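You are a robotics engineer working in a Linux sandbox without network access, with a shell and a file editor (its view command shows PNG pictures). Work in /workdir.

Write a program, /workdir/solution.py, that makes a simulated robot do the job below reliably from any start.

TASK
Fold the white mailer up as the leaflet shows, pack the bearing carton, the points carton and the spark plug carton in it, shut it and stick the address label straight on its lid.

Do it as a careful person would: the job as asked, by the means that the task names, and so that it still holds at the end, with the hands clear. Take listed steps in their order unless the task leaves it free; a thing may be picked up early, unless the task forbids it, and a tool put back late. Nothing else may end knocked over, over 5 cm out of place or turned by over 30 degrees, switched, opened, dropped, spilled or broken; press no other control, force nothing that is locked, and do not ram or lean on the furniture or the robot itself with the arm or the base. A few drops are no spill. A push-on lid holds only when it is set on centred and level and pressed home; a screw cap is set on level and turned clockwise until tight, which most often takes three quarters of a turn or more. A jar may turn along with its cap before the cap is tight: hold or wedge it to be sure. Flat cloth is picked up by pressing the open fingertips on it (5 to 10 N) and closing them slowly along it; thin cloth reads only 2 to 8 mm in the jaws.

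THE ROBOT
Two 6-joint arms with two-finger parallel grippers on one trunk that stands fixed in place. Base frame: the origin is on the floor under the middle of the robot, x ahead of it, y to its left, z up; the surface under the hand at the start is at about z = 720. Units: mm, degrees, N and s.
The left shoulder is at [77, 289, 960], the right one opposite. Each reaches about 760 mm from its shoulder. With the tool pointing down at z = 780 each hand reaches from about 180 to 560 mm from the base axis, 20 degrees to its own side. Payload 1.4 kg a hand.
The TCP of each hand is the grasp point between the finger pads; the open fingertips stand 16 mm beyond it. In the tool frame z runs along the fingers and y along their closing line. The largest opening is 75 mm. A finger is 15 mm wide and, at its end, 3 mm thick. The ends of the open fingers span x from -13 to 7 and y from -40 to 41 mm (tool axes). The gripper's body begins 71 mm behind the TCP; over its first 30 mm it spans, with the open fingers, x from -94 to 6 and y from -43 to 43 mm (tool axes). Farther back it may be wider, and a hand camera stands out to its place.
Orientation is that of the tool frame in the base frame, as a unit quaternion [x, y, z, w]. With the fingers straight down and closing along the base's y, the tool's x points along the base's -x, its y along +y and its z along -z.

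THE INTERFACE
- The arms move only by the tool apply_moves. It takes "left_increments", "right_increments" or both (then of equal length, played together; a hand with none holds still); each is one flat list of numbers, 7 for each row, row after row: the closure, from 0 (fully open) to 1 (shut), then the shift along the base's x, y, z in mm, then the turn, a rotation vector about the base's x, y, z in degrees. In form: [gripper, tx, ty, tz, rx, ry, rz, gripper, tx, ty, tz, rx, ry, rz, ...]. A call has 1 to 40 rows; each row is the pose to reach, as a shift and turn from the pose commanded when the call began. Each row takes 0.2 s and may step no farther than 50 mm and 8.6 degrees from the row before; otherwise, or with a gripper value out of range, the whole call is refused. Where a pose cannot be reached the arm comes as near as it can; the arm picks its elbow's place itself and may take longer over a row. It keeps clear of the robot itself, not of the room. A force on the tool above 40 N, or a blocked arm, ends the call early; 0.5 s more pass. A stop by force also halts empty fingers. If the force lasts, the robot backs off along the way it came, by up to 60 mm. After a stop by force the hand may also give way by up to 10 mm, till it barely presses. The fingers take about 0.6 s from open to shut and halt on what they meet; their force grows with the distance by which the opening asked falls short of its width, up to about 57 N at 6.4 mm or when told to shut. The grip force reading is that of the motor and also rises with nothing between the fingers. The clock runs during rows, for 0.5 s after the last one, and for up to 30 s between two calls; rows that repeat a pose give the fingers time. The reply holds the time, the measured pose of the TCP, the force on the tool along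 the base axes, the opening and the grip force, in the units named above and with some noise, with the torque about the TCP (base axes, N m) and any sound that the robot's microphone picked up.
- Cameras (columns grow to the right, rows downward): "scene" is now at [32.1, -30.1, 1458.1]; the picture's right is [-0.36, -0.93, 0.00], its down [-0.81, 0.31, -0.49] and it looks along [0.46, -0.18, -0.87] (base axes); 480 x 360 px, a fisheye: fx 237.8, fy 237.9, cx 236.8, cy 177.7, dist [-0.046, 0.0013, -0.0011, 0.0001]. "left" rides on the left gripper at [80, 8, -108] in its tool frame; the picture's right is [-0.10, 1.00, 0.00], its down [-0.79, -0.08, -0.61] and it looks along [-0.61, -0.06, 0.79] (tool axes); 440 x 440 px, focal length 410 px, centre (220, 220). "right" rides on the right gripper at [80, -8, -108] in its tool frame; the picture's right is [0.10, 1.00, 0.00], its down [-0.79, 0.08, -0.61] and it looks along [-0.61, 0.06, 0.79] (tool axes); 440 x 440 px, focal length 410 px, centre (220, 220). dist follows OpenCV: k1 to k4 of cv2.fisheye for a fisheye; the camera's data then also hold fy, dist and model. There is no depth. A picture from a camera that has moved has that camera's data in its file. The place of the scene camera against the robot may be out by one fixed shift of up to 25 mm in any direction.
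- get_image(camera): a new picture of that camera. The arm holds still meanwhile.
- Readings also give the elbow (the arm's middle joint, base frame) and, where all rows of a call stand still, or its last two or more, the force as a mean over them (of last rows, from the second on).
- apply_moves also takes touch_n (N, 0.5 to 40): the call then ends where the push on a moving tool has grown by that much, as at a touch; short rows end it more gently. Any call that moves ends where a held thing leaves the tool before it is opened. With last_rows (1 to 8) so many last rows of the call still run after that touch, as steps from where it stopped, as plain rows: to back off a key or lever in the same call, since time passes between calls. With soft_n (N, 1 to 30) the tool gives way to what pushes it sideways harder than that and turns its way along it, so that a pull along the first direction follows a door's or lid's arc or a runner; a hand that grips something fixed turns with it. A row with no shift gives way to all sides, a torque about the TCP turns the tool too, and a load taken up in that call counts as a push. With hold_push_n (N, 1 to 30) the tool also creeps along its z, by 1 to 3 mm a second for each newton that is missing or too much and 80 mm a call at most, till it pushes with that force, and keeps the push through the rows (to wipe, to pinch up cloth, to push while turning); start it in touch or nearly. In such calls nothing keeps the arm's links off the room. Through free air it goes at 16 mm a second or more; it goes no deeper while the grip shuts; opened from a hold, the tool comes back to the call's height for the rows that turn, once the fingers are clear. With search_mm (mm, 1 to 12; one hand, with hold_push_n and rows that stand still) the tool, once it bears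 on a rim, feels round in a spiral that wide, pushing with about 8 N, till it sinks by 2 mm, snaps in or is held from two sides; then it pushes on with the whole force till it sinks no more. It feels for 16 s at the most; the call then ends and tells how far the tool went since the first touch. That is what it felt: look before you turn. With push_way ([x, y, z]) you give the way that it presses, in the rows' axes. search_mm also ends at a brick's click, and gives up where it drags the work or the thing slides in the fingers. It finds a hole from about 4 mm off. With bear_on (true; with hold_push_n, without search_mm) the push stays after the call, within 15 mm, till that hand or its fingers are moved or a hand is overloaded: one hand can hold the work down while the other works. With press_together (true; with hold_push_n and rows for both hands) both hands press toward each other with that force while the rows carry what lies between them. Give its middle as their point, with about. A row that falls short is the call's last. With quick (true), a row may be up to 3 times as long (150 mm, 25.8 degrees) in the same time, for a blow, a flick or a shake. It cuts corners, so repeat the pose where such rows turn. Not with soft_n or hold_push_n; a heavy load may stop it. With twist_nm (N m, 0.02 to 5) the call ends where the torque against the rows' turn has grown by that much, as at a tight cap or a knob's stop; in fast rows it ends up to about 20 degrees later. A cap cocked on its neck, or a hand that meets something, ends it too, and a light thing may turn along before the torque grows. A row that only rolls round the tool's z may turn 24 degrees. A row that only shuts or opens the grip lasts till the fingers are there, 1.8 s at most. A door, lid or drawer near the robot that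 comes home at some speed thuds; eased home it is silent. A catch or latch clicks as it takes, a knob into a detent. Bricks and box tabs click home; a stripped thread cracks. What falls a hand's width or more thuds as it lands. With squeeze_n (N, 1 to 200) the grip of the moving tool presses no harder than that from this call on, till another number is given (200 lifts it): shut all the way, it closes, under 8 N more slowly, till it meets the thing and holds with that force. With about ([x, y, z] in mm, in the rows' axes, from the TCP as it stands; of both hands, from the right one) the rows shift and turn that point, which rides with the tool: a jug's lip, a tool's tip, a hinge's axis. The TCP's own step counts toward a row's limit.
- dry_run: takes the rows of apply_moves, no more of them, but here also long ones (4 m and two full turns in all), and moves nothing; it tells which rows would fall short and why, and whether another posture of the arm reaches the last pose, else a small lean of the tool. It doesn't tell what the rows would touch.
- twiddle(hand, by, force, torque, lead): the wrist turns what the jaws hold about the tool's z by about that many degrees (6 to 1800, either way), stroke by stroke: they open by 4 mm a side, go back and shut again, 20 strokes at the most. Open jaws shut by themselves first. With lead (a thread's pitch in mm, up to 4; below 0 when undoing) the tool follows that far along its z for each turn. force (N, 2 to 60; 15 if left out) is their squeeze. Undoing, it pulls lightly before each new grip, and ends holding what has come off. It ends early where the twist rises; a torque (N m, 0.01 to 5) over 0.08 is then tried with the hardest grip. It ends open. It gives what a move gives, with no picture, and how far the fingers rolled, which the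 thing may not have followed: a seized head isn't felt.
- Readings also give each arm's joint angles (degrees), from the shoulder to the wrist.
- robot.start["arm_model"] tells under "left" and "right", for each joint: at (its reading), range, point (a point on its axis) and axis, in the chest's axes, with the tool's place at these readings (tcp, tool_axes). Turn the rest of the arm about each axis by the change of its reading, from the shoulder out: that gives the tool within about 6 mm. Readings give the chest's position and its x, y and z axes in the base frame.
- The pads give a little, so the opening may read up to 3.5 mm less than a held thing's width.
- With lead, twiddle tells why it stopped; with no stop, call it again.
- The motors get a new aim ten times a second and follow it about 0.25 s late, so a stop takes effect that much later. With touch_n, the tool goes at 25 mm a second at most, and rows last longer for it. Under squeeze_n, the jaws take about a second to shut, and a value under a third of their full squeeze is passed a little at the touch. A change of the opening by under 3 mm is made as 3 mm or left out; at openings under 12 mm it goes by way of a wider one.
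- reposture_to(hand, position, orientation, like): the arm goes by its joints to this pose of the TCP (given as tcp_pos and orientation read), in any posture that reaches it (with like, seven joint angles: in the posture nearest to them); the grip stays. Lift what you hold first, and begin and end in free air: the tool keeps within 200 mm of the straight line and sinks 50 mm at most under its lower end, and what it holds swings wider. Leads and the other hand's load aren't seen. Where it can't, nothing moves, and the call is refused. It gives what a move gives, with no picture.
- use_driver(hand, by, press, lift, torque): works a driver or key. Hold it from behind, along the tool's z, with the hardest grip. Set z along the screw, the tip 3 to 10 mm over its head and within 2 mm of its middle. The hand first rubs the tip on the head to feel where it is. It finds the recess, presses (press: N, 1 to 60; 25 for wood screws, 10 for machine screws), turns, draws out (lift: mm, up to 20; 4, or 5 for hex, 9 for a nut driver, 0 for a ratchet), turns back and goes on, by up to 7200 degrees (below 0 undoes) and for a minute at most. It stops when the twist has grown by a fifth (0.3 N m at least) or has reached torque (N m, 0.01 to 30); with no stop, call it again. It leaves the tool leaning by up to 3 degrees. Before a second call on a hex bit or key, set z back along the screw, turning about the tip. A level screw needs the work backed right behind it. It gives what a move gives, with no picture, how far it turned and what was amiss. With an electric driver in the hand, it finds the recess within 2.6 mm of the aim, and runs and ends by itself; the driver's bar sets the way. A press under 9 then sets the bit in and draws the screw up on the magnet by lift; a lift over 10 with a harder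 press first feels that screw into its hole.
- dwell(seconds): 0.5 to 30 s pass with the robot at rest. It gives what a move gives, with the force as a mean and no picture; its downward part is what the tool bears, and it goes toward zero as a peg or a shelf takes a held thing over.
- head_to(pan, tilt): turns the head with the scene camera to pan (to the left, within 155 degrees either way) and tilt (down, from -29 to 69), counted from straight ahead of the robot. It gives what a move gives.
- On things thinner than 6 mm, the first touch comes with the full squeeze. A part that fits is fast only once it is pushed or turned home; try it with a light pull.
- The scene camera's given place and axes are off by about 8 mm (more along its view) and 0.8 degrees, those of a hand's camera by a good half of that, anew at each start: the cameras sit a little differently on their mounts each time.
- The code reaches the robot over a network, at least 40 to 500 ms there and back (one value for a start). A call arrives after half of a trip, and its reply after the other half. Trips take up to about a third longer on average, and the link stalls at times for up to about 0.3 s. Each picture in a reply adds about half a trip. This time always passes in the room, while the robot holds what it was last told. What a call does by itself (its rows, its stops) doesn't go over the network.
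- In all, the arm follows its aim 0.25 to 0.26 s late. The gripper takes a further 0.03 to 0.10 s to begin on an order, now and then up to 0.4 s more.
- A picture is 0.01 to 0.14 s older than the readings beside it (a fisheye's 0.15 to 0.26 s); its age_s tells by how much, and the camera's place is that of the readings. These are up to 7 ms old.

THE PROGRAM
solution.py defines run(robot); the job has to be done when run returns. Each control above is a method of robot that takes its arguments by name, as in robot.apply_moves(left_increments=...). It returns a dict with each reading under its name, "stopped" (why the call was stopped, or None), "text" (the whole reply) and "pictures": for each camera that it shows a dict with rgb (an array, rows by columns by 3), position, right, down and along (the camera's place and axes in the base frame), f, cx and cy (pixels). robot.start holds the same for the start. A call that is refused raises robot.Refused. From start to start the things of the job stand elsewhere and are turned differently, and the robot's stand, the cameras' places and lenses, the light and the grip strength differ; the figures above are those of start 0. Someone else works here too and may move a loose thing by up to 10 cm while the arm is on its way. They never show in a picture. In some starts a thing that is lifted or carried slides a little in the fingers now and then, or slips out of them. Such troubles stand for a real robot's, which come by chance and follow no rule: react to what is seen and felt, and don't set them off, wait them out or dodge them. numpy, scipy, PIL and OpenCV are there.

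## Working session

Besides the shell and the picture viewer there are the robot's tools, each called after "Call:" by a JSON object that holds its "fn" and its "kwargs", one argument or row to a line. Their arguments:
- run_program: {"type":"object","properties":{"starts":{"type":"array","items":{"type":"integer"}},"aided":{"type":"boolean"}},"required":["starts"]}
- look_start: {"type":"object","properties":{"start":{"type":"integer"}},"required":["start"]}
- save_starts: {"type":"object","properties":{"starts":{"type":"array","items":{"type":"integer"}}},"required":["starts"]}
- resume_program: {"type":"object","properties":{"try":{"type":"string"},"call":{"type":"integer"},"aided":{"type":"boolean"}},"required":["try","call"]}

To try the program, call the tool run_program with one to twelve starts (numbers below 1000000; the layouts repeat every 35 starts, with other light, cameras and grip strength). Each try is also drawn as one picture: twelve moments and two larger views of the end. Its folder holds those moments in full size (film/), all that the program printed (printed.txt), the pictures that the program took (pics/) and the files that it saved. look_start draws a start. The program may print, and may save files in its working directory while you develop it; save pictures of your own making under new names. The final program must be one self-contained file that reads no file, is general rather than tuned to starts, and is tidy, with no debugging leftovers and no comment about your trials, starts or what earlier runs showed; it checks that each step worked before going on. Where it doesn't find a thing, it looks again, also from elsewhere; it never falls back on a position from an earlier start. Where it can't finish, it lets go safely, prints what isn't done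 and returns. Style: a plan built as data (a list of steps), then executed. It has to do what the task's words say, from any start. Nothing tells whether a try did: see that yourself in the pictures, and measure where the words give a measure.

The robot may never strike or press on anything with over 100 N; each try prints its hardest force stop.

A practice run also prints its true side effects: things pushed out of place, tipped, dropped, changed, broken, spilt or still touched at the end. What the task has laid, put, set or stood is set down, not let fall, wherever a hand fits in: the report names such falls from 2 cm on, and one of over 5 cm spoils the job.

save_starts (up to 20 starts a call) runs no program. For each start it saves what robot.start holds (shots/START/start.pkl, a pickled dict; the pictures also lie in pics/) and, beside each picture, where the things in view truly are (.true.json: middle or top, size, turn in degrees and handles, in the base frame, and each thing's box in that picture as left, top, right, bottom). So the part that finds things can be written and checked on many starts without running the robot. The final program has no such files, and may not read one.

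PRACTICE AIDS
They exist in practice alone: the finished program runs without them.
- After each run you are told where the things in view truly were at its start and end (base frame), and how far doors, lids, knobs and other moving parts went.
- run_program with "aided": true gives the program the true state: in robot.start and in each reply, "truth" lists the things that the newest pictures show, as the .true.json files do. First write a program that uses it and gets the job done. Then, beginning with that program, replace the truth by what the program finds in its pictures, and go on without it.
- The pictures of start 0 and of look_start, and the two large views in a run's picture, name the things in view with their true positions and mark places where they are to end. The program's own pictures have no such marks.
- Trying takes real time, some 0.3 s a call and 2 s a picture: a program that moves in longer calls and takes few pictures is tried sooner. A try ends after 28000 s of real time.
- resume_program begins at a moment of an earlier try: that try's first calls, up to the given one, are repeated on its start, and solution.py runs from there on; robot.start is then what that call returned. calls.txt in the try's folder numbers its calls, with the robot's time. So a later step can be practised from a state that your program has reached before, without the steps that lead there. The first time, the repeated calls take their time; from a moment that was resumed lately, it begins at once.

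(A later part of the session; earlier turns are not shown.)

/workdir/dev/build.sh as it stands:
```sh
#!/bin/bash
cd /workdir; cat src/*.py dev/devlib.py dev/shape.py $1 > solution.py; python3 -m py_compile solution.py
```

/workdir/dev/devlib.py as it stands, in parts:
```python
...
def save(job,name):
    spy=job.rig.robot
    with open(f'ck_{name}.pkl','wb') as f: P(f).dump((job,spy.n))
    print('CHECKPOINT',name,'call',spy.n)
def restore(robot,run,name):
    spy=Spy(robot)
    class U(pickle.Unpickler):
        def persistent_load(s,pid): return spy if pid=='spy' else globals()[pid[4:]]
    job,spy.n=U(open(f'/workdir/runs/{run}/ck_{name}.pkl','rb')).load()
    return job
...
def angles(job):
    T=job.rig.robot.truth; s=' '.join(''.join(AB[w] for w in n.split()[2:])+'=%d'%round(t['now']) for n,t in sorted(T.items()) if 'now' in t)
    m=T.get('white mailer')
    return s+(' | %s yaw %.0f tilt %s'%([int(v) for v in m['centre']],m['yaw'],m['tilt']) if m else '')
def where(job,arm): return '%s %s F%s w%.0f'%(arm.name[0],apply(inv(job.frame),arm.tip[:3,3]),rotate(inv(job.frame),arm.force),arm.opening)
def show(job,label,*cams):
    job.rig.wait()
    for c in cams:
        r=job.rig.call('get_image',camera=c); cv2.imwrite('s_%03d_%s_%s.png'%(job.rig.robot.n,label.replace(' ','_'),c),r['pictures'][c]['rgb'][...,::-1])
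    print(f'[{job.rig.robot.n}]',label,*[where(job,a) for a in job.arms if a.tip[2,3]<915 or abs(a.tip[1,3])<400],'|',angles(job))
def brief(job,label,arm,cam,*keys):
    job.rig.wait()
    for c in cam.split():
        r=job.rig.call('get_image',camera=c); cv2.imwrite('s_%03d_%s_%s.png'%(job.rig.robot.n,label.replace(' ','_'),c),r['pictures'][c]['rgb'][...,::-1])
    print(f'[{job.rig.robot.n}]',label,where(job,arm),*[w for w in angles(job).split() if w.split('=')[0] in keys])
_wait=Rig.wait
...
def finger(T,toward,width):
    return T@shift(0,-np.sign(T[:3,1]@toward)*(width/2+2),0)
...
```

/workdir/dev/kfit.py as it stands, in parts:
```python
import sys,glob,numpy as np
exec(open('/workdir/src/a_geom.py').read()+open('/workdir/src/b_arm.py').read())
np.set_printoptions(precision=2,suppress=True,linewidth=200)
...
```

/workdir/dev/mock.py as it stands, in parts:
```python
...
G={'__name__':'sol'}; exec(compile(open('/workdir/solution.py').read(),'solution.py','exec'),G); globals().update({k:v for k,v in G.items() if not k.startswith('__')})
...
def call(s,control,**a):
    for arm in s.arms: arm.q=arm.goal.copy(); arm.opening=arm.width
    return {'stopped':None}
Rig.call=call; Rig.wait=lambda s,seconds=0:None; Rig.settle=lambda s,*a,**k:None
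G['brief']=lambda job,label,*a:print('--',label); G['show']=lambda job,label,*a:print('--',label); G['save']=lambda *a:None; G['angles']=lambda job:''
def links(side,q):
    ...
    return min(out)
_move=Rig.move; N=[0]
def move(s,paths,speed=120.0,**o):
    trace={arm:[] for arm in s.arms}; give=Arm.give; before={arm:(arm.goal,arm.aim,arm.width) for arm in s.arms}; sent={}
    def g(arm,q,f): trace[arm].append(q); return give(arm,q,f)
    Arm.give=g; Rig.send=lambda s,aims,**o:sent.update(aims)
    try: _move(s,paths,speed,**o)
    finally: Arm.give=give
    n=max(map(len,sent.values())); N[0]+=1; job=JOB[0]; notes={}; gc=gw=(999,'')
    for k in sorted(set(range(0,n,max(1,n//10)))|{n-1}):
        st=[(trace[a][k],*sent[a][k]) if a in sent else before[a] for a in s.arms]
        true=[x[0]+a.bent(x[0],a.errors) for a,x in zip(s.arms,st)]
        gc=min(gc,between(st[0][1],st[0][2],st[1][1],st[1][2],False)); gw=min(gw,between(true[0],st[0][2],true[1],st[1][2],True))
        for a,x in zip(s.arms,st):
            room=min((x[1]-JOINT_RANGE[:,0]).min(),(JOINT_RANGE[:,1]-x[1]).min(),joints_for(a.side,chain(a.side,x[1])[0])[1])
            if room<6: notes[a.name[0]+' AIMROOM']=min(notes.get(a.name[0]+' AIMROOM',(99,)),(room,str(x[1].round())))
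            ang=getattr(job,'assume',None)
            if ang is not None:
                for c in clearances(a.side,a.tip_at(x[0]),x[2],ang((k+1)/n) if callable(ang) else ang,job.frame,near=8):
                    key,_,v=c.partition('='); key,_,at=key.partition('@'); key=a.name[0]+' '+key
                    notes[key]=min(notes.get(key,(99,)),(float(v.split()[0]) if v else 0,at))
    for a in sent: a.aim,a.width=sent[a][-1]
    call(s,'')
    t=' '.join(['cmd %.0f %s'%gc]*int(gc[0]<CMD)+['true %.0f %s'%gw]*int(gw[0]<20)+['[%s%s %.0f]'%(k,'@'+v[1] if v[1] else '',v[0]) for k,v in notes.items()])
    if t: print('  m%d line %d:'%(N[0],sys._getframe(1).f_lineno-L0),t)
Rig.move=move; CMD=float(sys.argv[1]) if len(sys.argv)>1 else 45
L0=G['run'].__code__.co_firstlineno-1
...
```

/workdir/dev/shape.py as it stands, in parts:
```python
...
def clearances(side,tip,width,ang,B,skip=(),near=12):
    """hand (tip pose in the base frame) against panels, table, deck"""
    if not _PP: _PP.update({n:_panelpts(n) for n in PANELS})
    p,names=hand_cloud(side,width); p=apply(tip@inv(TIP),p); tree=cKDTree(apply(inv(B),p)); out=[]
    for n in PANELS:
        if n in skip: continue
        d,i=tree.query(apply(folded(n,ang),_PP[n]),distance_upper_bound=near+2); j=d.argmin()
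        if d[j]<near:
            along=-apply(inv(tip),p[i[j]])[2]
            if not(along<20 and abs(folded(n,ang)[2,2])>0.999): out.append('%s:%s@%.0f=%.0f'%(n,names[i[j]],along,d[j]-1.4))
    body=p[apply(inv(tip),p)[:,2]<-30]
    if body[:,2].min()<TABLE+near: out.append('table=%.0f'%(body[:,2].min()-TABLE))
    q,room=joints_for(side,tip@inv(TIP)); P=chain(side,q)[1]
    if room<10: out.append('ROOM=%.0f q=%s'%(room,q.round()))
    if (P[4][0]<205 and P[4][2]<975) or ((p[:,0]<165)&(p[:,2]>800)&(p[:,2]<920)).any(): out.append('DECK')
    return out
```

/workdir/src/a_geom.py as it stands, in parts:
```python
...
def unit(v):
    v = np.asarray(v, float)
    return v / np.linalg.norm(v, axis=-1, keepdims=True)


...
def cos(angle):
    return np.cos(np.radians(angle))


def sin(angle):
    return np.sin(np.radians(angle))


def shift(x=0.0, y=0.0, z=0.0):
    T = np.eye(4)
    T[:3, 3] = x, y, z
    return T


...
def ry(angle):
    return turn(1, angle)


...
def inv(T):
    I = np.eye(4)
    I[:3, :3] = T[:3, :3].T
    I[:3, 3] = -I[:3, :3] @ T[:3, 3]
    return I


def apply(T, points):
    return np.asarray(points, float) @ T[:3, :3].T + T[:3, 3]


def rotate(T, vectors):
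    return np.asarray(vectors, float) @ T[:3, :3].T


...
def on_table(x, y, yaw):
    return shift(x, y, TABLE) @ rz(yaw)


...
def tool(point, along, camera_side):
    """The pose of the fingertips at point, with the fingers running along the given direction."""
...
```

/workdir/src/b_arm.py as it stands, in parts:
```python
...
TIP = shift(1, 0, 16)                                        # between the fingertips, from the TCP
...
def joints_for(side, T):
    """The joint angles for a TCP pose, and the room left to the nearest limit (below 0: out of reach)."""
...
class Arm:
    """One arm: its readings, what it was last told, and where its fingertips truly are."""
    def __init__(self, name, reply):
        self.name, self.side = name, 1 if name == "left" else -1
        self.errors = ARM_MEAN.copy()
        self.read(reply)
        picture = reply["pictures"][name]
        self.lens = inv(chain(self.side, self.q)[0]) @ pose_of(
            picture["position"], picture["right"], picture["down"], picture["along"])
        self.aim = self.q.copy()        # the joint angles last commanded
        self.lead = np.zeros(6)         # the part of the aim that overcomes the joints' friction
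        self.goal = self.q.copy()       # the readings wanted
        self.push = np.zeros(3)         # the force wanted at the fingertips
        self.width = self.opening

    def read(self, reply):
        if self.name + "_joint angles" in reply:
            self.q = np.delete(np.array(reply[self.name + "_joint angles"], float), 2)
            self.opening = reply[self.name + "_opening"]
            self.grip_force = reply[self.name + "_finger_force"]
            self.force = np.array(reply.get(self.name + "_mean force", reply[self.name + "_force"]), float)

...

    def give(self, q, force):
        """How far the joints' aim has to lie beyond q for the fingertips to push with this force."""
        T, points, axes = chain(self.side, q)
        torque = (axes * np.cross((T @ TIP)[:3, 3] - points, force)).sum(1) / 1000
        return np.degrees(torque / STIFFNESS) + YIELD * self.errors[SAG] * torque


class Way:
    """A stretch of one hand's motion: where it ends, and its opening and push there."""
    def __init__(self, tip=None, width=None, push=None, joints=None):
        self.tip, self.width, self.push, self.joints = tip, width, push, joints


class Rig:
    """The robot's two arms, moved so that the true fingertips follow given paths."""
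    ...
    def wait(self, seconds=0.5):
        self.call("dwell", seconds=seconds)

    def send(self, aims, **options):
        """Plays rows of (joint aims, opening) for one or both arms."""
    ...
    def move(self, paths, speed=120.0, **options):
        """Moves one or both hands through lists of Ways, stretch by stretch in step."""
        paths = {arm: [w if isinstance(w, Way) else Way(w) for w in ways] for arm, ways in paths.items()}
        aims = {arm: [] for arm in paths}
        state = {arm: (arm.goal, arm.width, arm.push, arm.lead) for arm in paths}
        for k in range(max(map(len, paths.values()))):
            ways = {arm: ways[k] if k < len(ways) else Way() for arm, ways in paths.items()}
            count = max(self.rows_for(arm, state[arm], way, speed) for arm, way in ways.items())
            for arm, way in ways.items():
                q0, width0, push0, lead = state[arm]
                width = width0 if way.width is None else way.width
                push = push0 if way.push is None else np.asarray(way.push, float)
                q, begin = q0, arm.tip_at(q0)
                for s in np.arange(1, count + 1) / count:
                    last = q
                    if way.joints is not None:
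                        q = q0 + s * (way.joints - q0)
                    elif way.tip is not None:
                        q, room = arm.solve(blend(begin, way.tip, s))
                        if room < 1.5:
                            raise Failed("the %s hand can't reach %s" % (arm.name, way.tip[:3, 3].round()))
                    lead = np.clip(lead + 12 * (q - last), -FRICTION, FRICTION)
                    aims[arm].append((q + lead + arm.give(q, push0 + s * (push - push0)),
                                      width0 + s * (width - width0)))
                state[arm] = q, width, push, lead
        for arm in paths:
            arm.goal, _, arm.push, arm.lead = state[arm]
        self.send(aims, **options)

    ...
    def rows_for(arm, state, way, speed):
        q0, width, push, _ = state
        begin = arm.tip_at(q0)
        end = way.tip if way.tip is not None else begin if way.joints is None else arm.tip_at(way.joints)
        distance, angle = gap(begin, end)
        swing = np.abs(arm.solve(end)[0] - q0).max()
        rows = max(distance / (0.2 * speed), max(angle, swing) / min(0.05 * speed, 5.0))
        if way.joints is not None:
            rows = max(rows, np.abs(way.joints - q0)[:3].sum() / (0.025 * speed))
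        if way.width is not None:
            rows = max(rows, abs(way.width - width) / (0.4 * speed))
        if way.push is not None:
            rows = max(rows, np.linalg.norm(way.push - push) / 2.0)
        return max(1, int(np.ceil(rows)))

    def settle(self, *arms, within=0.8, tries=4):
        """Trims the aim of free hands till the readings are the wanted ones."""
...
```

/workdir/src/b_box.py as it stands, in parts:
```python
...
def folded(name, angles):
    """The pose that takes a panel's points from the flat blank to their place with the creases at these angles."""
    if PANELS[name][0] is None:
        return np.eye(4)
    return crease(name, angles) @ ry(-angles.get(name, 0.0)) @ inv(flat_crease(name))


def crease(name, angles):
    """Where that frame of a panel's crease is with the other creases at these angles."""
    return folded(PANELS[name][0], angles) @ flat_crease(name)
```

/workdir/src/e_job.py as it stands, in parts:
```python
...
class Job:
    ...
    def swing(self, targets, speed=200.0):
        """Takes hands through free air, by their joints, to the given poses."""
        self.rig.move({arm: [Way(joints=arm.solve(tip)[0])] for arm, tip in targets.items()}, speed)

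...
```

```bash
cd /workdir; python3 - <<'E'
s=open('dev/mock.py').read()
s=s.replace("G['angles']=lambda job:''","G['angles']=lambda job:''; G['now']=lambda *a:0.0")
open('dev/mock.py','w').write(s)
E
cat >> dev/devlib.py <<'E'
def now(job,name): return job.rig.robot.truth.get('white mailer '+name,{}).get('now',np.nan)
E
cat > dev/x.py <<'E'
def run(robot):
    job=restore(robot,'029_start18','hold')
    rig,L,R,B=job.rig,job.left,job.right,job.frame
    H=B@crease('front',{})
    def P(x,z,tilt=12,w=24,s=-58): return H@finger(tool((x,s,z-1.4),(-sin(tilt),0,-cos(tilt)),(0,-1,0)),(1,0,0),w)
    def st():
        rig.wait(); m=inv(B)@L.tip; s=np.sign(m[1,1]); p=apply(m,(0,-s*14,0))
        return '%.1f/%.1f F%s'%(p[2],61*sin(now(job,'front wall')),rotate(inv(B),L.force)[1:])+('!' if p[1]>-108 else '')
    for f,zs,dw in ((6,(5,9,13),20),(10,(5,10,14,18,22,26,30),5)):
        rig.move({L:[Way(P(70,12),push=(0,0,0))]}); rig.settle(L)
        rig.move({L:[P(66,0),Way(push=(0,0,-1)),P(60,0),Way(push=rotate(H,(-f,0,-1)))]},20); o=[st()]
        rig.move({L:[Way(push=rotate(H,(-f,0,0)))]},20)
        for z in zs:
            rig.move({L:[P(60,z)]},20); o+=[st()]
            if '!' in o[-1]: break
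        else:
            for k in range(2): rig.wait(dw/2); o+=[st()]
        r=rig.call('get_image',camera='left') if not globals().get('MOCK') else None
        if r: cv2.imwrite('s_%d_left.png'%f,r['pictures']['left']['rgb'][...,::-1])
        rig.move({L:[Way(push=(0,0,0)),P(75,20)]},40); o+=[st()]; rig.wait(5); o+=[st()]
        print(f,' '.join(o),angles(job)[-32:])
E
dev/build.sh dev/x.py; python3 dev/mock.py 40
```

```text
6 -1.7/0.0 F[ 0.2 -1.1] 3.1/0.0 F[ 0.2 -1.1] 7.1/0.0 F[ 0.2 -1.1] 11.1/0.0 F[ 0.2 -1.1] 11.1/0.0 F[ 0.2 -1.1] 11.1/0.0 F[ 0.2 -1.1] 20.0/0.0 F[ 0.2 -1.1] 20.0/0.0 F[ 0.2 -1.1] 
10 -2.8/0.0 F[ 0.2 -1.1] 2.0/0.0 F[ 0.2 -1.1] 7.0/0.0 F[ 0.2 -1.1] 11.0/0.0 F[ 0.2 -1.1] 15.0/0.0 F[ 0.2 -1.1] 19.0/0.0 F[ 0.2 -1.1] 23.0/0.0 F[ 0.2 -1.1] 27.0/0.0 F[ 0.2 -1.1] 27.0/0.0 F[ 0.2 -1.1] 27.0/0.0 F[ 0.2 -1.1] 20.0/0.0 F[ 0.2 -1.1] 20.0/0.0 F[ 0.2 -1.1] 
```

Call:
{"fn": "resume_program", "kwargs": {
  "try": "029_start18",
  "call": 78,
  "aided": true
}}

```text
start 18: the program ran to its end; ended at 217 s after 45 calls; force stops 0; side effects: pk mailer is still touched; pk mailer back is still touched; picture: runs/030_start18/film.png
truly, at the start (base frame, mm): white mailer middle [434.0, 31.0, 721.0], turned -88.0 degrees; bearing carton middle [612.0, 225.0, 729.0], turned 66.0 degrees; white mailer inside top [438.0, 31.0, 723.0], turned -88.0 degrees; points carton middle [446.0, -271.0, 730.0], turned -70.0 degrees; spark plug carton middle [565.0, 334.0, 732.0], turned -166.0 degrees; address label middle [598.0, -321.0, 795.0], turned -72.0 degrees; white mailer right front ear middle [347.0, -100.0, 721.0], turned to -0.0 degrees (shut 90.0, open 0.0); white mailer front wall middle [342.0, 28.0, 721.0], turned to 0.0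 degrees (shut 90.0, open 0.0); white mailer right outer wall middle [438.0, -103.0, 721.0], turned to 0.0 degrees (shut 90.0, open 0.0); white mailer right wall top middle [439.0, -137.0, 721.0], turned to 0.0 degrees (shut 90.0, open 0.0); white mailer right inner wall middle [440.0, -171.0, 721.0], turned to 0.0 degrees (shut 90.0, open 0.0); white mailer left front ear middle [339.0, 155.0, 721.0], turned to -0.0 degrees (shut 90.0, open 0.0); white mailer right back ear middle [529.0, -94.0, 721.0], turned to 0.0 degrees (shut 90.0, open 0.0); white mailer left inner wall middle [428.0, 232.0, 721.0], turned to 0.0 degrees (shut 90.0, open 0.0); white mailer back wall middle [526.0, 33.0, 721.0], turned to -0.0 degrees (shut 90.0, open 0.0); white mailer left outer wall middle [430.0, 164.0, 721.0], turned to 0.0 degrees (shut 90.0, open 0.0)
truly, at the end (base frame, mm): white mailer middle [440.0, 32.0, 721.0], turned -90.0 degrees; bearing carton middle [612.0, 225.0, 729.0], turned 66.0 degrees; white mailer inside top [444.0, 32.0, 723.0], turned -90.0 degrees; points carton middle [446.0, -271.0, 730.0], turned -70.0 degrees; spark plug carton middle [565.0, 334.0, 732.0], turned -166.0 degrees; white mailer back wall middle [532.0, 31.0, 721.0], turned to -0.0 degrees (shut 90.0, open 0.0); white mailer front wall middle [348.0, 32.0, 722.0], turned to 0.0 degrees (shut 90.0, open 0.0); white mailer right back ear middle [529.0, -96.0, 722.0], turned to 0.0 degrees (shut 90.0, open 0.0); white mailer left front ear middle [350.0, 160.0, 722.0], turned to 0.0 degrees (shut 90.0, open 0.0); white mailer right outer wall middle [438.0, -102.0, 722.0], turned to 0.0 degrees (shut 90.0, open 0.0); white mailer lid middle [622.0, 30.0, 721.0], turned to 0.0 degrees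 (shut 90.0, open 0.0); white mailer right lid wing middle [622.0, -85.0, 722.0], turned to 0.0 degrees (shut 90.0, open 0.0); white mailer right wall top middle [438.0, -136.0, 722.0], turned to -0.0 degrees (shut 90.0, open 0.0); white mailer left outer wall middle [441.0, 166.0, 722.0], turned to 0.1 degrees (shut 90.0, open 0.0); white mailer right inner wall middle [438.0, -169.0, 722.0], turned to -0.0 degrees (shut 90.0, open 0.0); white mailer right front ear middle [348.0, -95.0, 722.0], turned to 0.0 degrees (shut 90.0, open 0.0)
truly, parts that move: white mailer right front ear turns from 90 (shut) to 0 (open) degrees: -0 at the start, -0 to -0 on the way, 0 at the end; white mailer front wall turns from 90 (shut) to 0 (open) degrees: 0 at the start, 0 to 12.3 on the way, 0 at the end; white mailer right outer wall turns from 90 (shut) to 0 (open) degrees: 0 at the start, 0 to 0 on the way, 0 at the end; white mailer right wall top turns from 90 (shut) to 0 (open) degrees: 0 at the start, 0 to 0 on the way, -0 at the end; white mailer right inner wall turns from 90 (shut) to 0 (open) degrees: 0 at the start, 0 to 0 on the way, -0 at the end; white mailer left front ear turns from 90 (shut) to 0 (open) degrees: -0 at the start, -0 to -0 on the way, 0 at the end; white mailer right back ear turns from 90 (shut) to 0 (open) degrees: 0 at the start, 0 to 0 on the way, 0 at the end; white mailer left inner wall turns from 90 (shut) to 0 (open) degrees: 0 at the start, 0 to 0 on the way, 0 at the end
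6 -1.4/-0.0 F[-6.8  2. ] -0.3/1.2 F[-5.4 -1.9] 2.9/4.3 F[-5.6 -2.4] 26.9/0.5 F[ 0.  -0.6]! 19.1/0.5 F[ 1.4 -0.6] 19.2/0.5 F[ 1. -1.]  | [434, 31, 721] yaw -88 tilt 0
10 -1.1/1.6 F[-9.   0.6] 0.8/3.6 F[-7.8 -2.6] 4.3/7.1 F[-8.  -3.1] 6.5/9.6 F[-7.6 -3.3] 11.7/13.0 F[-7.3 -3.7] 51.8/0.0 F[ 0.2 -0.5]! 23.4/0.0 F[ 1.4 -0.2] 23.1/0.0 F[ 1.  -0.5]  | [440, 32, 721] yaw -90 tilt 0
```

```bash
cd /workdir; for r in runs/0{09,10,11,12,13,15,16,17,18,19,20}_start18; do if sed -n '/^def run/,$p' $r/solution.py | grep -qi 'squeeze\|stradd'; then echo == $r; sed -n '/^def run/,$p' $r/solution.py; cut -c1-150 $r/printed.txt | head -30; fi; done
```

```text
sed: can't read runs/009_start18/solution.py: No such file or directory
```

```bash
cd /workdir; for r in runs/0{15,16,17,18,19}_start18; do echo == $r; head -3 $r/printed.txt | cut -c1-120; done; sed -n '/^def run/,$p' runs/018_start18/solution.py;  cut -c1-130 runs/018_start18/printed.txt | head -20
```

```text
== runs/015_start18
(array([  31.2,   42.3,  112.8,    7.9,   68.6, -143.5]), np.float64(-30.098724840427167))
CHECKPOINT hold call 77
(array([-14.6,  69.3,  72.3,  67.5,  31.2, -31. ]), np.float64(20.528099184645455))
== runs/016_start18
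[89] touch l [ -73.5 -113.2    2.8] F[-0.9 -3.4  3.8] w30 fW=0
[92] push l [-69.1 -94.1   6.5] F[ 0.7 -2.7 -1.1] w31 fW=0
[95] 20 l [-57.7 -61.7  38.5] F[ 0.6  1.6 -0.7] w30 fW=0
== runs/017_start18
[79] down l [-50.  -92.4   0.6] F[-0.4 -2.3 15.3] w75 fW=0
[82] close l [-50.  -89.7   0.5] F[-0.8 -3.5 13.7] w61 fW=1
34.55358512691935
== runs/018_start18
-; -; -; -; 0 plate-f1 ; -; 0 f2-f1 ; -; -; -; -; -; 
2 plate-f1 ; 1 plate-f1 ; 0 f2-f2 ; 0 f2-plate ; 0 cam-f1 ; 0 f2-f1 ; 0 f2-f1 ; 0 plate-plate ; 1 plate-plate ; 1 plate-
-; -; -; -; -; -; -; -; -; 0 motor-cam ; -; -; 
== runs/019_start18
-0; -20; -0; -1; 0 plate-f1 ; -0; 0 f2-f1 ; -0; -0; -0; -0; -0; 
2 plate-f1 ; 1 plate-f1 ; 0 plate-f1 ; 0 f2-f2 ; 1 stalk-plate ; 0 f2-f1 ; 0 plate-plate ; 0 plate-f1 ; 1 plate-plate ; 
-7; -2; -50; -15; -0; -10; -9; -0; -4; 1 motor-cam ; -0; -1; 
def run(robot):
    job=restore(robot,'008_start18','cal')
    rig,L,R,B=job.rig,job.left,job.right,job.frame
    rnd=np.random.default_rng(1); out=[]
    job.rig.robot.__class__.__getattr__=(lambda s,k:getattr(s.r,k))
    for tiltR,w,roll in ((35,75,0),(10,0,-40),(45,0,90),(20,40,60)):
        TR=shift(430,-20,800)@rx(tiltR)@ry(180)@rz(roll)
        job.swing({R:TR,L:tool((400,250,850),(0,-.3,-1),(-1,0,0))}); rig.move({R:[Way(width=w)],L:[Way(width=rnd.choice([0,30,75]))]}); rig.wait()
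        n=0
        while n<12:
            T=rx(-rnd.uniform(0,55))@ry(180-rnd.uniform(-5,35))@rz(rnd.uniform(-110,110)); e=np.array([430+rnd.uniform(-110,110),-40,800+rnd.uniform(-40,50)])
            tips=[shift(*(e+[0,d,0]))@T for d in np.arange(234,-1,-6)]
            if min(joints_for(1,t@inv(TIP))[1] for t in tips[:32])<2: continue
            n+=1
            t=dry(job,L,tips)['text']; m=re.search(r"row (\d+): the arm would meet the other arm",t)
            if m:
                k=int(m.group(1))-1; g=hand_gap(tips[k]@inv(TIP),L.width,chain(-1,R.q)[0],w)
                out.append((tips[k],L.width,R.q,w)); print('%.0f %s-%s'%g,'(k%d)'%k if k==0 else '',end='; ')
            else: print('-',end='; ')
        print()
    pickle.dump(out,open('meet.pkl','wb')); print(t[:400])
-; -; -; -; 0 plate-f1 ; -; 0 f2-f1 ; -; -; -; -; -; 
2 plate-f1 ; 1 plate-f1 ; 0 f2-f2 ; 0 f2-plate ; 0 cam-f1 ; 0 f2-f1 ; 0 f2-f1 ; 0 plate-plate ; 1 plate-plate ; 1 plate-f1 ; 0 f2-
-; -; -; -; -; -; -; -; -; 0 motor-cam ; -; -; 
-; 0 f2-f1 ; 0 plate-stalk ; 1 f1-f1 ; 1 stalk-cam ; 1 motor-cam ; 19 motor-cam ; 0 motor-cam ; 12 f2-f2 ; 0 f2-f1 ; 13 motor-cam 
every row is in reach
```

```bash
cd /workdir; sed -n '/^def run/,$p' runs/017_start18/solution.py;  cut -c1-130 runs/017_start18/printed.txt | head -20
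```

```text
def run(robot):
    job=restore(robot,'008_start18','cal')
    rig,L,R,B=job.rig,job.left,job.right,job.frame
    def t(y,z,a,w):
        T=B@tool((-50,y,z),(0.0,-sin(a),-cos(a)),(-1,0,0)); s=np.sign((inv(B)@T)[1,1]); return T@shift(0,-s*(w/2+2),0)
    job.swing({L:t(-51,60,0,75)}); rig.move({L:[t(-51,10,-2,75)]}); rig.settle(L)
    rig.move({L:[t(-51,2.8,-2,75),Way(push=(0,0,-12))]},20); brief(job,'down',L,'left','fW')
    rig.move({L:[Way(t(-55,2.8,-2,60),width=60)]},15); brief(job,'close',L,'left','fW')
    for a,w,y in ((10,58,-56),(20,56,-57),(30,55,-58),(40,54,-59)):
        print(L.solve(t(y,2.8,a,w))[1])
        rig.move({L:[Way(t(y,2.8,a,w),width=w)]},40); brief(job,'tilt %d'%a,L,'left','fW'); print(L.grip_force)
    rig.move({L:[Way(t(y,2.8,a,75),width=75)]},40); brief(job,'open',L,'left','fW')
    rig.wait(10); brief(job,'later',L,'left','fW')
    save(job,'f45')
[79] down l [-50.  -92.4   0.6] F[-0.4 -2.3 15.3] w75 fW=0
[82] close l [-50.  -89.7   0.5] F[-0.8 -3.5 13.7] w61 fW=1
34.55358512691935
[85] tilt 10 l [-49.4 -88.3   6.3] F[-1.4 -3.8 12.3] w59 fW=11
5.1
19.536005271803333
[88] tilt 20 l [-49.1 -85.   11.2] F[-1.6 -3.4 13.1] w57 fW=0
0.1
2.1695271041393767
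[91] tilt 30 l [-48.3 -80.8  14.5] F[-2.1 -3.1 12.2] w53 fW=0
0.0
-25.24587556185209
Traceback (most recent call last):
  File "solution.py", line 722, in run
    rig.move({L:[Way(t(y,2.8,a,w),width=w)]},40); brief(job,'tilt %d'%a,L,'left','fW'); print(L.grip_force)
    ~~~~~~~~^^^^^^^^^^^^^^^^^^^^^^^^^^^^^^^^^^^^
```

```bash
cd /workdir; python3 - <<'E'
s=open('src/b_arm.py').read()
s=s.replace("self.push = np.zeros(3)         # the force wanted at the fingertips","self.push = np.zeros(6)         # the force and the torque (N mm) wanted at the fingertips")
s=s.replace('''    def give(self, q, force):
        """How far the joints' aim has to lie beyond q for the fingertips to push with this force."""''','''    def give(self, q, push):
        """How far the joints' aim has to lie beyond q for the fingertips to push with this force and torque."""''')
s=s.replace("(axes * np.cross((T @ TIP)[:3, 3] - points, force)).sum(1) / 1000","(axes * (np.cross((T @ TIP)[:3, 3] - points, push[:3]) + push[3:])).sum(1) / 1000")
s=s.replace("        self.tip, self.width, self.push, self.joints = tip, width, push, joints","        self.tip, self.width, self.joints = tip, width, joints\n        self.push = None if push is None else np.r_[push, np.zeros(6 - len(push))]")
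s=s.replace("push0 if way.push is None else np.asarray(way.push, float)","push0 if way.push is None else way.push")
s=s.replace("np.linalg.norm(way.push - push) / 2.0","np.linalg.norm((way.push - push) / [2, 2, 2, 150, 150, 150])")
open('src/b_arm.py','w').write(s)
s=open('dev/devlib.py').read()
s=s.replace("    return job\nAB","    for a in job.arms: a.push=np.r_[a.push,np.zeros(6-len(a.push))]\n    return job\nAB")
s=s.replace("print(f'[{job.rig.robot.n}]',label,where(job,arm),*[w for w in angles(job).split() if w.split('=')[0] in keys])","print(f'[{job.rig.robot.n}]',label,where(job,arm),'g%.0f'%arm.grip_force,*[w for w in angles(job).split() if w.split('=')[0] in keys])")
open('dev/devlib.py','w').write(s)
E
cat > dev/x.py <<'E'
def run(robot):
    job=restore(robot,'008_start18','cal')
    rig,L,R,B=job.rig,job.left,job.right,job.frame
    H=B@crease('front',{}); K=('fW',)
    d=9
    def S(a,c=None,z=0):
        chord=np.array([61*cos(a)+d,61*sin(a)-2.8]); al=np.degrees(np.arctan2(chord[1],chord[0])); c=c or np.linalg.norm(chord)
        return H@shift(-d,-45,1.4+z)@ry(-al)@tool((c/2,0,0),(0,0,-1),(0,-1,0))
    def W(D,V,c=70):
        return np.r_[0,0,V-D,np.cross(rotate(H,(-c/2,0,0)),(0,0,-D-V))]
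    job.swing({L:S(0,79,60)}); rig.move({L:[S(0,79,8)]}); rig.settle(L)
    rig.move({L:[S(0,79),Way(push=W(18,-5))]},25); brief(job,'down',L,'',*K)
    rig.move({L:[Way(S(0,73),width=66)]},25,squeeze_n=11); rig.send({L:[(L.aim,0)]}); brief(job,'close',L,'left',*K)
    for a in (5,10,15,20,28):
        rig.move({L:[Way(S(a),push=W(26,3))]},25); brief(job,'%d'%a,L,'',*K)
    rig.wait(8); brief(job,'held',L,'left',*K)
    rig.move({L:[Way(push=W(8,0))]},50); rig.send({L:[(L.aim,75)]},squeeze_n=200); rig.move({L:[Way(push=(0,0,0)),S(20,79,12),S(10,79,60)]},50); brief(job,'off',L,'left',*K)
    hold=lambda z:B@tool((38,55,z),(-sin(42),0,-cos(42)),(1,0,0))
    def P(a,lean=0,e=11,out=0,w=24,s=-45):
        tilt=np.interp(a,(15,70),(30,14)); al=unit((-sin(tilt),lean,-cos(tilt)))
        p=apply(ry(-a),(61,s,-1.4))+e*al if a<90-tilt else apply(ry(-a),(61-e,s,-1.4))
        return H@finger(tool(p+[out,0,0],al,(0,-1,0)),(1,0,0),w)
    F=lambda a:rotate(H@ry(-a),(0,0,3.5))
    job.swing({R:hold(100),L:shift(0,0,60)@P(11,out=16)}); rig.move({R:[Way(hold(15),width=75)],L:[Way(P(11,out=16),width=24)]}); rig.settle(R,L)
    rig.move({R:[hold(6),Way(push=(0,0,-18))]},25)
    rig.move({L:[P(11),Way(P(20),push=F(20))]},30); brief(job,'20',L,'left',*K)
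    for A in ((30,40,50,60),(70,80,90,100),(110,120,130,140)):
        rig.move({L:[Way(P(a,min((a-20)/160,.5)),push=F(a)) for a in A]},50); brief(job,'%d'%A[-1],L,'left',*K)
    rig.wait(10); brief(job,'dwell',L,'',*K)
    rig.move({L:[Way(P(a,.5),push=(0,0,0)) for a in range(130,69,-10)]},60); brief(job,'back',L,'left',*K)
    rig.move({L:[shift(0,0,70)@L.wanted],R:[Way(push=(0,0,0)),shift(0,0,90)@R.wanted]}); show(job,'end','scene')
    save(job,'F')
E
dev/build.sh dev/x.py; python3 - <<'E'
s=open('/workdir/dev/mock.py').read()
s=s.replace("    finally: Arm.give=give","    finally: Arm.give=give; Rig.send=_send").replace("_move=Rig.move;","_send=Rig.send; _move=Rig.move;")
open('/workdir/dev/mock.py','w').write(s)
E
python3 dev/mock.py 40 | grep -v '^--'
```

```text
  m17 line 28: true 20 f1/f1
  m18 line 28: true 6 f1/plate
  m19 line 30: true 8 f1/plate
```

Call:
{"fn": "resume_program", "kwargs": {
  "try": "008_start18",
  "call": 66,
  "aided": true
}}

```text
start 18: the program ran to its end; ended at 251 s after 62 calls; force stops 0; side effects: none; picture: runs/031_start18/film.png
truly, at the start (base frame, mm): white mailer middle [434.0, 31.0, 721.0], turned -88.0 degrees; bearing carton middle [612.0, 225.0, 729.0], turned 66.0 degrees; white mailer inside top [438.0, 31.0, 723.0], turned -88.0 degrees; points carton middle [446.0, -271.0, 730.0], turned -70.0 degrees; spark plug carton middle [565.0, 334.0, 732.0], turned -166.0 degrees; address label middle [598.0, -321.0, 795.0], turned -72.0 degrees; white mailer right front ear middle [347.0, -100.0, 721.0], turned to -0.0 degrees (shut 90.0, open 0.0); white mailer front wall middle [342.0, 28.0, 721.0], turned to 0.0 degrees (shut 90.0, open 0.0); white mailer right outer wall middle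 [438.0, -103.0, 721.0], turned to 0.0 degrees (shut 90.0, open 0.0); white mailer right wall top middle [439.0, -137.0, 721.0], turned to 0.0 degrees (shut 90.0, open 0.0); white mailer right inner wall middle [440.0, -171.0, 721.0], turned to 0.0 degrees (shut 90.0, open 0.0); white mailer left front ear middle [339.0, 155.0, 721.0], turned to -0.0 degrees (shut 90.0, open 0.0); white mailer right back ear middle [529.0, -94.0, 721.0], turned to 0.0 degrees (shut 90.0, open 0.0); white mailer left inner wall middle [428.0, 232.0, 721.0], turned to 0.0 degrees (shut 90.0, open 0.0); white mailer back wall middle [526.0, 33.0, 721.0], turned to -0.0 degrees (shut 90.0, open 0.0); white mailer left outer wall middle [430.0, 164.0, 721.0], turned to 0.0 degrees (shut 90.0, open 0.0)
truly, at the end (base frame, mm): white mailer middle [432.0, 30.0, 722.0], turned -88.0 degrees; bearing carton middle [612.0, 225.0, 729.0], turned 66.0 degrees; white mailer inside top [436.0, 30.0, 723.0], turned -88.0 degrees; points carton middle [446.0, -271.0, 730.0], turned -70.0 degrees; spark plug carton middle [565.0, 334.0, 732.0], turned -166.0 degrees; white mailer front wall middle [366.0, 28.0, 752.0], turned to 82.7 degrees (shut 90.0, open 0.0); white mailer back wall middle [524.0, 33.0, 722.0], turned to -0.0 degrees (shut 90.0, open 0.0); white mailer left front ear middle [361.0, 155.0, 750.0], turned to -1.0 degrees (shut 90.0, open 0.0); white mailer right back ear middle [527.0, -94.0, 722.0], turned to 0.0 degrees (shut 90.0, open 0.0); white mailer right outer wall middle [437.0, -104.0, 722.0], turned to 0.0 degrees (shut 90.0, open 0.0); white mailer right front ear middle [371.0, -100.0, 750.0], turned to -1.0 degrees (shut 90.0, open 0.0); white mailer right wall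 top middle [438.0, -138.0, 722.0], turned to 0.0 degrees (shut 90.0, open 0.0); white mailer lid middle [614.0, 37.0, 722.0], turned to 0.0 degrees (shut 90.0, open 0.0); white mailer left outer wall middle [427.0, 164.0, 722.0], turned to -0.0 degrees (shut 90.0, open 0.0); white mailer right inner wall middle [439.0, -171.0, 722.0], turned to 0.0 degrees (shut 90.0, open 0.0); white mailer left wall top middle [425.0, 198.0, 722.0], turned to 0.0 degrees (shut 90.0, open 0.0)
truly, parts that move: white mailer right front ear turns from 90 (shut) to 0 (open) degrees: -0 at the start, -9.2 to -0 on the way, -1 at the end; white mailer front wall turns from 90 (shut) to 0 (open) degrees: 0 at the start, 0 to 139.2 on the way, 82.7 at the end; white mailer right outer wall turns from 90 (shut) to 0 (open) degrees: 0 at the start, 0 to 0 on the way, 0 at the end; white mailer right wall top turns from 90 (shut) to 0 (open) degrees: 0 at the start, 0 to 0 on the way, 0 at the end; white mailer right inner wall turns from 90 (shut) to 0 (open) degrees: 0 at the start, 0 to 0 on the way, 0 at the end; white mailer left front ear turns from 90 (shut) to 0 (open) degrees: -0 at the start, -9.2 to -0 on the way, -1 at the end; white mailer right back ear turns from 90 (shut) to 0 (open) degrees: 0 at the start, 0 to 0 on the way, 0 at the end; white mailer left inner wall turns from 90 (shut) to 0 (open) degrees: 0 at the start, 0 to 0 on the way, 0 at the end
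[75] down l [-51.5 -90.    3.1] F[-1.2 -1.4 29.1] w75 g0 fW=0
[79] close l [-49.9 -82.5   4.9] F[-1.3 -2.  27.2] w63 g11 fW=0
[81] 5 l [-50.1 -82.1   7.4] F[-1.7 -0.6 27.1] w63 g10 fW=5
[83] 10 l [-50.7 -83.    9.3] F[-1.2 -0.5 26.7] w63 g9 fW=10
[85] 15 l [-49.2 -83.3  11.9] F[-1.2 -0.9 26.4] w63 g8 fW=15
[87] 20 l [-49.4 -84.2  13.7] F[-2.  -1.  25.9] w63 g7 fW=19
[89] 28 l [-48.3 -83.6  17.8] F[-1.5 -0.5 26.1] w62 g8 fW=27
[92] held l [-47.7 -84.   17.8] F[-1.4 -0.7 26. ] w62 g8 fW=27
[97] off l [-46.7 -92.2  65.8] F[ 1.3  2.  -0.2] w75 g0 fW=11
[111] 20 l [ -45.5 -104.9   17. ] F[ 0.3 -3.3 -3.4] w24 g2 fW=21
[114] 60 l [-45.6 -84.1  44. ] F[-0.1 -5.1 -1.5] w24 g2 fW=57
[117] 100 l [-45.8 -46.7  52.6] F[ 0.4 -3.9  2.2] w24 g2 fW=99
[120] 140 l [-44.8 -16.7  39. ] F[-1.8 -5.8  6.3] w24 g1 fW=138
[122] dwell l [-44.6 -15.7  38.6] F[-1.8 -5.5  5.8] w24 g2 fW=139
[125] back l [-43.4 -68.8  50.1] F[ 0.9  1.6 -0.6] w24 g0 fW=83
[128] end l [-42.1 -66.1 121.3] F[ 0.3  0.2 -1.2] w24 r [39.6 51.9 93.5] F[-0.2  0.2 -1.2] w75 | bW=0 fW=83 LbE=0 LfE=-1 LoutW=0 lid=0 RbE=0 RfE=-1 RinW=0 Rlidwing=0 RoutW=0 RWtop=0 | [432, 30, 722] yaw -88 tilt 0
CHECKPOINT F call 128
```

```bash
cd /workdir; cat >> dev/devlib.py <<'E'
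def straddle(job,arm,H,r,s,lean,cam,top=28,K=(),d=9,squeeze=11,D=24):
    rig=job.rig
    def S(a,c=None,z=0):
        chord=np.array([r*cos(a)+d,r*sin(a)-2.8]); al=np.degrees(np.arctan2(chord[1],chord[0])); c=c or np.linalg.norm(chord)
        return H@shift(-d,s,1.4+z+5*abs(sin(lean)))@ry(-al)@tool((c/2,0,0),(0,sin(lean),-cos(lean)),(0,cam,0))
    def W(D,V,c=r+d): return np.r_[0,0,V-D,np.cross(rotate(H,(-c/2,0,0)),(0,0,-D-V))]
    c=min(r+d+10,79)
    job.swing({arm:S(0,c,80)}); rig.move({arm:[Way(S(0,c,8),width=c-4)]}); rig.settle(arm)
    rig.move({arm:[S(0,c),Way(push=W(14,-4))]},25)
    rig.move({arm:[Way(S(0,r+d+3),width=r+d-4)]},25,squeeze_n=squeeze); rig.send({arm:[(arm.aim,0)]}); brief(job,'close',arm,arm.name,*K)
    rig.move({arm:[Way(S(a),push=W(D,3)) for a in np.linspace(4,top,6)]},25)
    rig.wait(8); brief(job,'held',arm,arm.name,*K)
    rig.move({arm:[Way(push=W(8,0))]},50); rig.send({arm:[(arm.aim,c-4)]},squeeze_n=200); rig.move({arm:[Way(push=(0,0,0)),S(20,c,12),S(10,c,50)]},50); brief(job,'off',arm,'',*K)
E
cat > dev/x.py <<'E'
def run(robot):
    job=restore(robot,'031_start18','F')
    rig,L,R=job.rig,job.left,job.right
    B=job.frame=on_table(432,30,-88); K=('bW','lid','Llidwing','fW')
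    job.assume={'front':83}
    rig.move({L:[shift(0,60,40)@L.wanted]})
    straddle(job,L,B@crease('left wing',{}),52.2,-190,-30,1,K=K,top=32)
    hold=lambda z:B@tool((50,0,z),(-sin(35),0,-cos(35)),(1,0,0))
    def A(a): return {'front':83,'back':a,'left wing':np.interp(a,(0,10),(13,18)),'lid':np.interp(a,(0,15),(0,8))}
    def P(a,out=0,e=None,w=24):
        e=np.interp(a,(10,70),(11,22)); T=folded('left wing',A(a))
        al=unit([np.interp(a,(0,30,60,90,140),v) for v in ((.55,.7,.8,.8,.75),(.4,.35,.2,0,-.15),(-.75,-.6,-.55,-.55,-.6))])
        l=rotate(inv(T),al); p=apply(T,np.array([-144.2,186,0])+e*np.array([l[0],l[1],min(l[2],0)]))
        n=T[:3,2]; side=np.cross(n,al); side*=-np.sign(side@T[:3,1])
        return B@finger(tool(p+[-out,0,0],al,side),-n,w)
    F=lambda a:rotate(B@folded('back',{'back':a}),(0,0,2.3))
    def arc(a0,a1,f=1,speed=70):
        job.assume=lambda s:A(a0+s*(a1-a0))
        rig.move({L:[Way(P(a),push=F(a)*f) for a in np.linspace(a0,a1,int(abs(a1-a0)/8)+2)[1:]]},speed); job.assume=A(a1)
    job.assume=A(0)
    job.swing({R:hold(100),L:shift(0,0,60)@P(0,out=16)}); rig.move({R:[Way(hold(15),width=50)],L:[Way(P(0,out=16),width=24)]}); rig.settle(R,L)
    rig.move({R:[hold(6),Way(push=(0,0,-18))]},25); rig.move({L:[P(0)]},30); brief(job,'under',L,'left',*K)
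    arc(0,15,speed=40); brief(job,'15',L,'left',*K)
    arc(15,50); brief(job,'50',L,'left',*K)
    arc(50,88); rig.wait(3); brief(job,'88',L,'left scene',*K)
    arc(88,45,0); brief(job,'45',L,'left',*K)
    hold=lambda z:B@tool((188,0,z),(-sin(25),0,-cos(25)),(1,0,0))
    rig.move({R:[Way(push=(0,0,0)),shift(0,0,60)@R.wanted,Way(hold(60),width=75),hold(12)]}); rig.move({R:[hold(5),Way(push=(0,0,-24))]},40)
    save(job,'half')
    arc(45,100); brief(job,'100',L,'left',*K)
    arc(100,140); rig.wait(10); brief(job,'140',L,'left scene',*K); print(angles(job))
    arc(140,68,0); brief(job,'back',L,'left',*K)
    rig.move({L:[shift(0,70,30)@L.wanted],R:[Way(push=(0,0,0)),shift(0,0,90)@R.wanted]}); show(job,'end','scene')
    save(job,'FB')
E
dev/build.sh dev/x.py; python3 dev/mock.py 40
```

```text
  m2 line -177: cmd 26 plate/plate
-- closeTraceback (most recent call last):
  File "/workdir/dev/mock.py", line 54, in <module>
    G['run'](R())
    ~~~~~~~~^^^^^
  File "solution.py", line 845, in run
    straddle(job,L,B@crease('left wing',{}),52.2,-190,-30,1,K=K,top=32)
    ~~~~~~~~^^^^^^^^^^^^^^^^^^^^^^^^^^^^^^^^^^^^^^^^^^^^^^^^^^^^^^^^^^^
  File "solution.py", line 788, in straddle
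    rig.move({arm:[Way(S(a),push=W(D,3)) for a in np.linspace(4,top,6)]},25)
    ~~~~~~~~^^^^^^^^^^^^^^^^^^^^^^^^^^^^^^^^^^^^^^^^^^^^^^^^^^^^^^^^^^^^^^^^
  File "/workdir/dev/mock.py", line 33, in move
    try: _move(s,paths,speed,**o)
         ~~~~~^^^^^^^^^^^^^^^^^^^
  File "solution.py", line 305, in move
    raise Failed("the %s hand can't reach %s" % (arm.name, way.tip[:3, 3].round()))
sol.Failed: the left hand can't reach [618. 147. 736.]
```

```bash
cd /workdir; cat > /tmp/t.py <<'E'
exec(open('/workdir/dev/mock.py').read().replace("G['run'](R())",""))
def S(H,r,s,lean,cam,a,d=9):
    chord=np.array([r*cos(a)+d,r*sin(a)-2.8]); al=np.degrees(np.arctan2(chord[1],chord[0])); c=np.linalg.norm(chord)
    return H@shift(-d,s,1.4)@ry(-al)@tool((c/2,0,0),(0,sin(lean),-cos(lean)),(0,cam,0))
for x,y in ((432,30),(400,30),(370,30),(400,80),(370,80)):
    B=on_table(x,y,-90); H=B@crease('left wing',{})
    print(x,y,[(lean,[int(joints_for(1,S(H,52,-183,lean,1,a)@inv(TIP))[1]) for a in (0,30)]) for lean in (0,-10,-20,-30,-40)])
E
python3 /tmp/t.py
```

```text
432 30 [(0, [-81, -118]), (-10, [-37, -77]), (-20, [6, -33]), (-30, [48, 9]), (-40, [59, 52])]
400 30 [(0, [-50, -89]), (-10, [-6, -48]), (-20, [36, -5]), (-30, [60, 37]), (-40, [64, 53])]
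370 30 [(0, [-21, -62]), (-10, [22, -21]), (-20, [58, 20]), (-30, [65, 55]), (-40, [68, 52])]
400 80 [(0, [-39, -69]), (-10, [4, -27]), (-20, [48, 16]), (-30, [62, 56]), (-40, [66, 56])]
370 80 [(0, [-10, -41]), (-10, [33, 0]), (-20, [61, 44]), (-30, [67, 57]), (-40, [68, 55])]
```

```bash
cd /workdir; sed -i "s/52.2,-190,-30,1/52.2,-186,-37,1/; s/rig.move({L:\[shift(0,60,40)@L.wanted\]})/rig.move({L:[shift(0,60,40)@L.wanted],R:[shift(0,-120,40)@R.wanted]})/" dev/x.py; dev/build.sh dev/x.py; python3 dev/mock.py 40 2>&1 | cut -c1-250
```

```text
-- close
-- held
-- off
  m12 line 22: [l left wing:f1@14 -1]
-- under
  m13 line 19: [l left wing:f1@11 -1]
-- 15
  m14 line 19: [l left wing:f1@13 -1]
-- 50
  m15 line 19: [l left wing:f1@-0 -1] [r lid:f2@73 4]
-- 88
  m16 line 19: [l left wing:f1@-0 -1]
-- 45
  m17 line 28: [l left wing:f1@16 -1]
  m18 line 28: [l left wing:f1@16 -1]
  m19 line 19: [l left wing:f1@1 -1] [r right wing:f2@68 -1] [r right wing:plate@78 -1]
-- 100
Traceback (most recent call last):
  File "/workdir/dev/mock.py", line 54, in <module>
    G['run'](R())
    ~~~~~~~~^^^^^
  File "solution.py", line 869, in run
    arc(100,140); rig.wait(10); brief(job,'140',L,'left scene',*K); print(angles(job))
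    ~~~^^^^^^^^^
  File "solution.py", line 857, in arc
    rig.move({L:[Way(P(a),push=F(a)*f) for a in np.linspace(a0,a1,int(abs(a1-a0)/8)+2)[1:]]},speed); job.assume=A(a1)
    ~~~~~~~~^^^^^^^^^^^^^^^^^^^^^^^^^^^^^^^^^^^^^^^^^^^^^^^^^^^^^^^^^^^^^^^^^^^^^^^^^^^^^^^^^^^^^^^
  File "/workdir/dev/mock.py", line 33, in move
    try: _move(s,paths,speed,**o)
         ~~~~~^^^^^^^^^^^^^^^^^^^
  File "solution.py", line 305, in move
    raise Failed("the %s hand can't reach %s" % (arm.name, way.tip[:3, 3].round()))
sol.Failed: the left hand can't reach [393. 164. 798.]
```

```bash
cd /workdir; python3 - <<'E'
s=open('dev/mock.py').read()
s=s.replace("Rig.move=move;","""_solve=Arm.solve; BAD={}
def solve(arm,tip):
    q,room=_solve(arm,tip)
    if room<1.5 and sys._getframe(1).f_code.co_name=='move' and sys._getframe(1).f_code.co_filename=='solution.py':
        BAD[arm.name]=(round(room),q.round().tolist()); room=2
    return q,room
Arm.solve=solve
Rig.move=move;""")
s=s.replace("    if t: print(","    if BAD: t+=' UNREACHABLE %s'%BAD; BAD.clear()\n    if t: print(")
s=s.replace("if not(along<20","if not(along<20")
open('dev/mock.py','w').write(s)
s=open('dev/shape.py').read()
s=s.replace("if not(along<20 and abs(folded(n,ang)[2,2])>0.999)","if not(along<20 and (abs(folded(n,ang)[2,2])>0.999 or n in TOUCH))").replace("_PP={}","_PP={}; TOUCH=set()")
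open('dev/shape.py','w').write(s)
E
sed -i "s/tool((188,0,z),(-sin(25),0,-cos(25))/tool((195,0,z),(-sin(40),0,-cos(40))/; s/hold=lambda z:B@tool((50,0,z),(-sin(35),0,-cos(35)),(1,0,0))/hold=lambda z:B@tool((50,-5,z),(-sin(35),0,-cos(35)),(1,0,0)); TOUCH.add('left wing')/; s/hold(15),width=50/hold(15),width=45/" dev/x.py; dev/build.sh dev/x.py; python3 dev/mock.py 40 2>&1 | cut -c1-250
```

```text
-- close
-- held
-- off
-- under
-- 15
-- 50
  m15 line 19: [l left wing:f1@23 -1]
-- 88
  m16 line 19: [l left wing:f1@23 -1]
-- 45
  m19 line 19: [l left wing:f1@23 -1]
-- 100
  m20 line 19: [l AIMROOM@[   2.   37.  120.   40.   43. -146.] -28] [l ROOM -26] [l left front ear:f2@1 3] UNREACHABLE {'left': (-28, [2.0, 35.0, 119.0, 39.0, 41.0, -146.0])}
-- 140

  m21 line 19: [l AIMROOM@[   3.   34.  118.   41.   41. -142.] -24] [l left front ear:f2@-0 5] [l ROOM -23] UNREACHABLE {'left': (0, [3.0, 33.0, 112.0, 42.0, 39.0, -118.0])}
-- back
  m22 line 33: [l left wing:f1@30 -1]
-- end
```

```bash
cd /workdir; python3 - <<'E'
s=open('dev/x.py').read()
i=s.index("    hold=lambda z:B@tool((195")
s=s[:i]+'''    hold=lambda z:B@tool((195,0,z),(-sin(40),0,-cos(40)),(1,0,0))
    def P(a,out=0):
        return B@tool(apply(folded('left wing',A(a)),(-120-out,184,-2)),(.8,np.interp(a,(40,100,140),(.05,-.1,-.2)),np.interp(a,(40,100),(-.4,-.55))),(-.5,0,-1))
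    rig.move({L:[shift(0,45,25)@L.wanted,Way(P(30,45),width=0),P(30)],R:[Way(push=(0,0,0)),shift(0,0,60)@R.wanted,Way(hold(60),width=75),hold(12)]}); rig.move({R:[hold(5),Way(push=(0,0,-24))]},40)
    save(job,'half')
    arc(30,100); brief(job,'100',L,'left',*K)
    arc(100,140); rig.wait(10); brief(job,'140',L,'left scene',*K); print(angles(job))
    arc(140,68,0); brief(job,'back',L,'left',*K)
    rig.move({L:[shift(0,70,30)@L.wanted],R:[Way(push=(0,0,0)),shift(0,0,90)@R.wanted]}); show(job,'end','scene')
    save(job,'FB')
'''
s=s.replace("arc(88,45,0)","arc(88,48,0)")
open('dev/x.py','w').write(s)
E
dev/build.sh dev/x.py; python3 dev/mock.py 40 2>&1 | cut -c1-250 | tail -12
```

```text
-- 88
  m16 line 19: [l left wing:f1@23 -1]
-- 45
  m17 line 30: [l left wing:f2@42 -1]
  m18 line 30: [l left wing:f2@42 -1]
  m19 line 19: [l left wing:f2@22 -1] [l left wing:f1@21 -1]
-- 100
-- 140

  m21 line 19: [l left wing:f2@26 -1]
-- back
-- end
```

```bash
cd /workdir; sed -i 's/P(30,45)/P(24,45)/; s/width=0),P(30)\]/width=0),P(24)]/; s/arc(30,100)/arc(24,100)/' dev/x.py; dev/build.sh dev/x.py; python3 dev/mock.py 40 2>&1 | cut -c1-250 | tail -9 | head -3
```

```text
  m17 line 30: [l left wing:f2@50 -1]
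  m18 line 30: [l left wing:f2@50 -1]
  m19 line 19: [l left wing:f1@22 -1] [l left wing:f2@26 -1]
```

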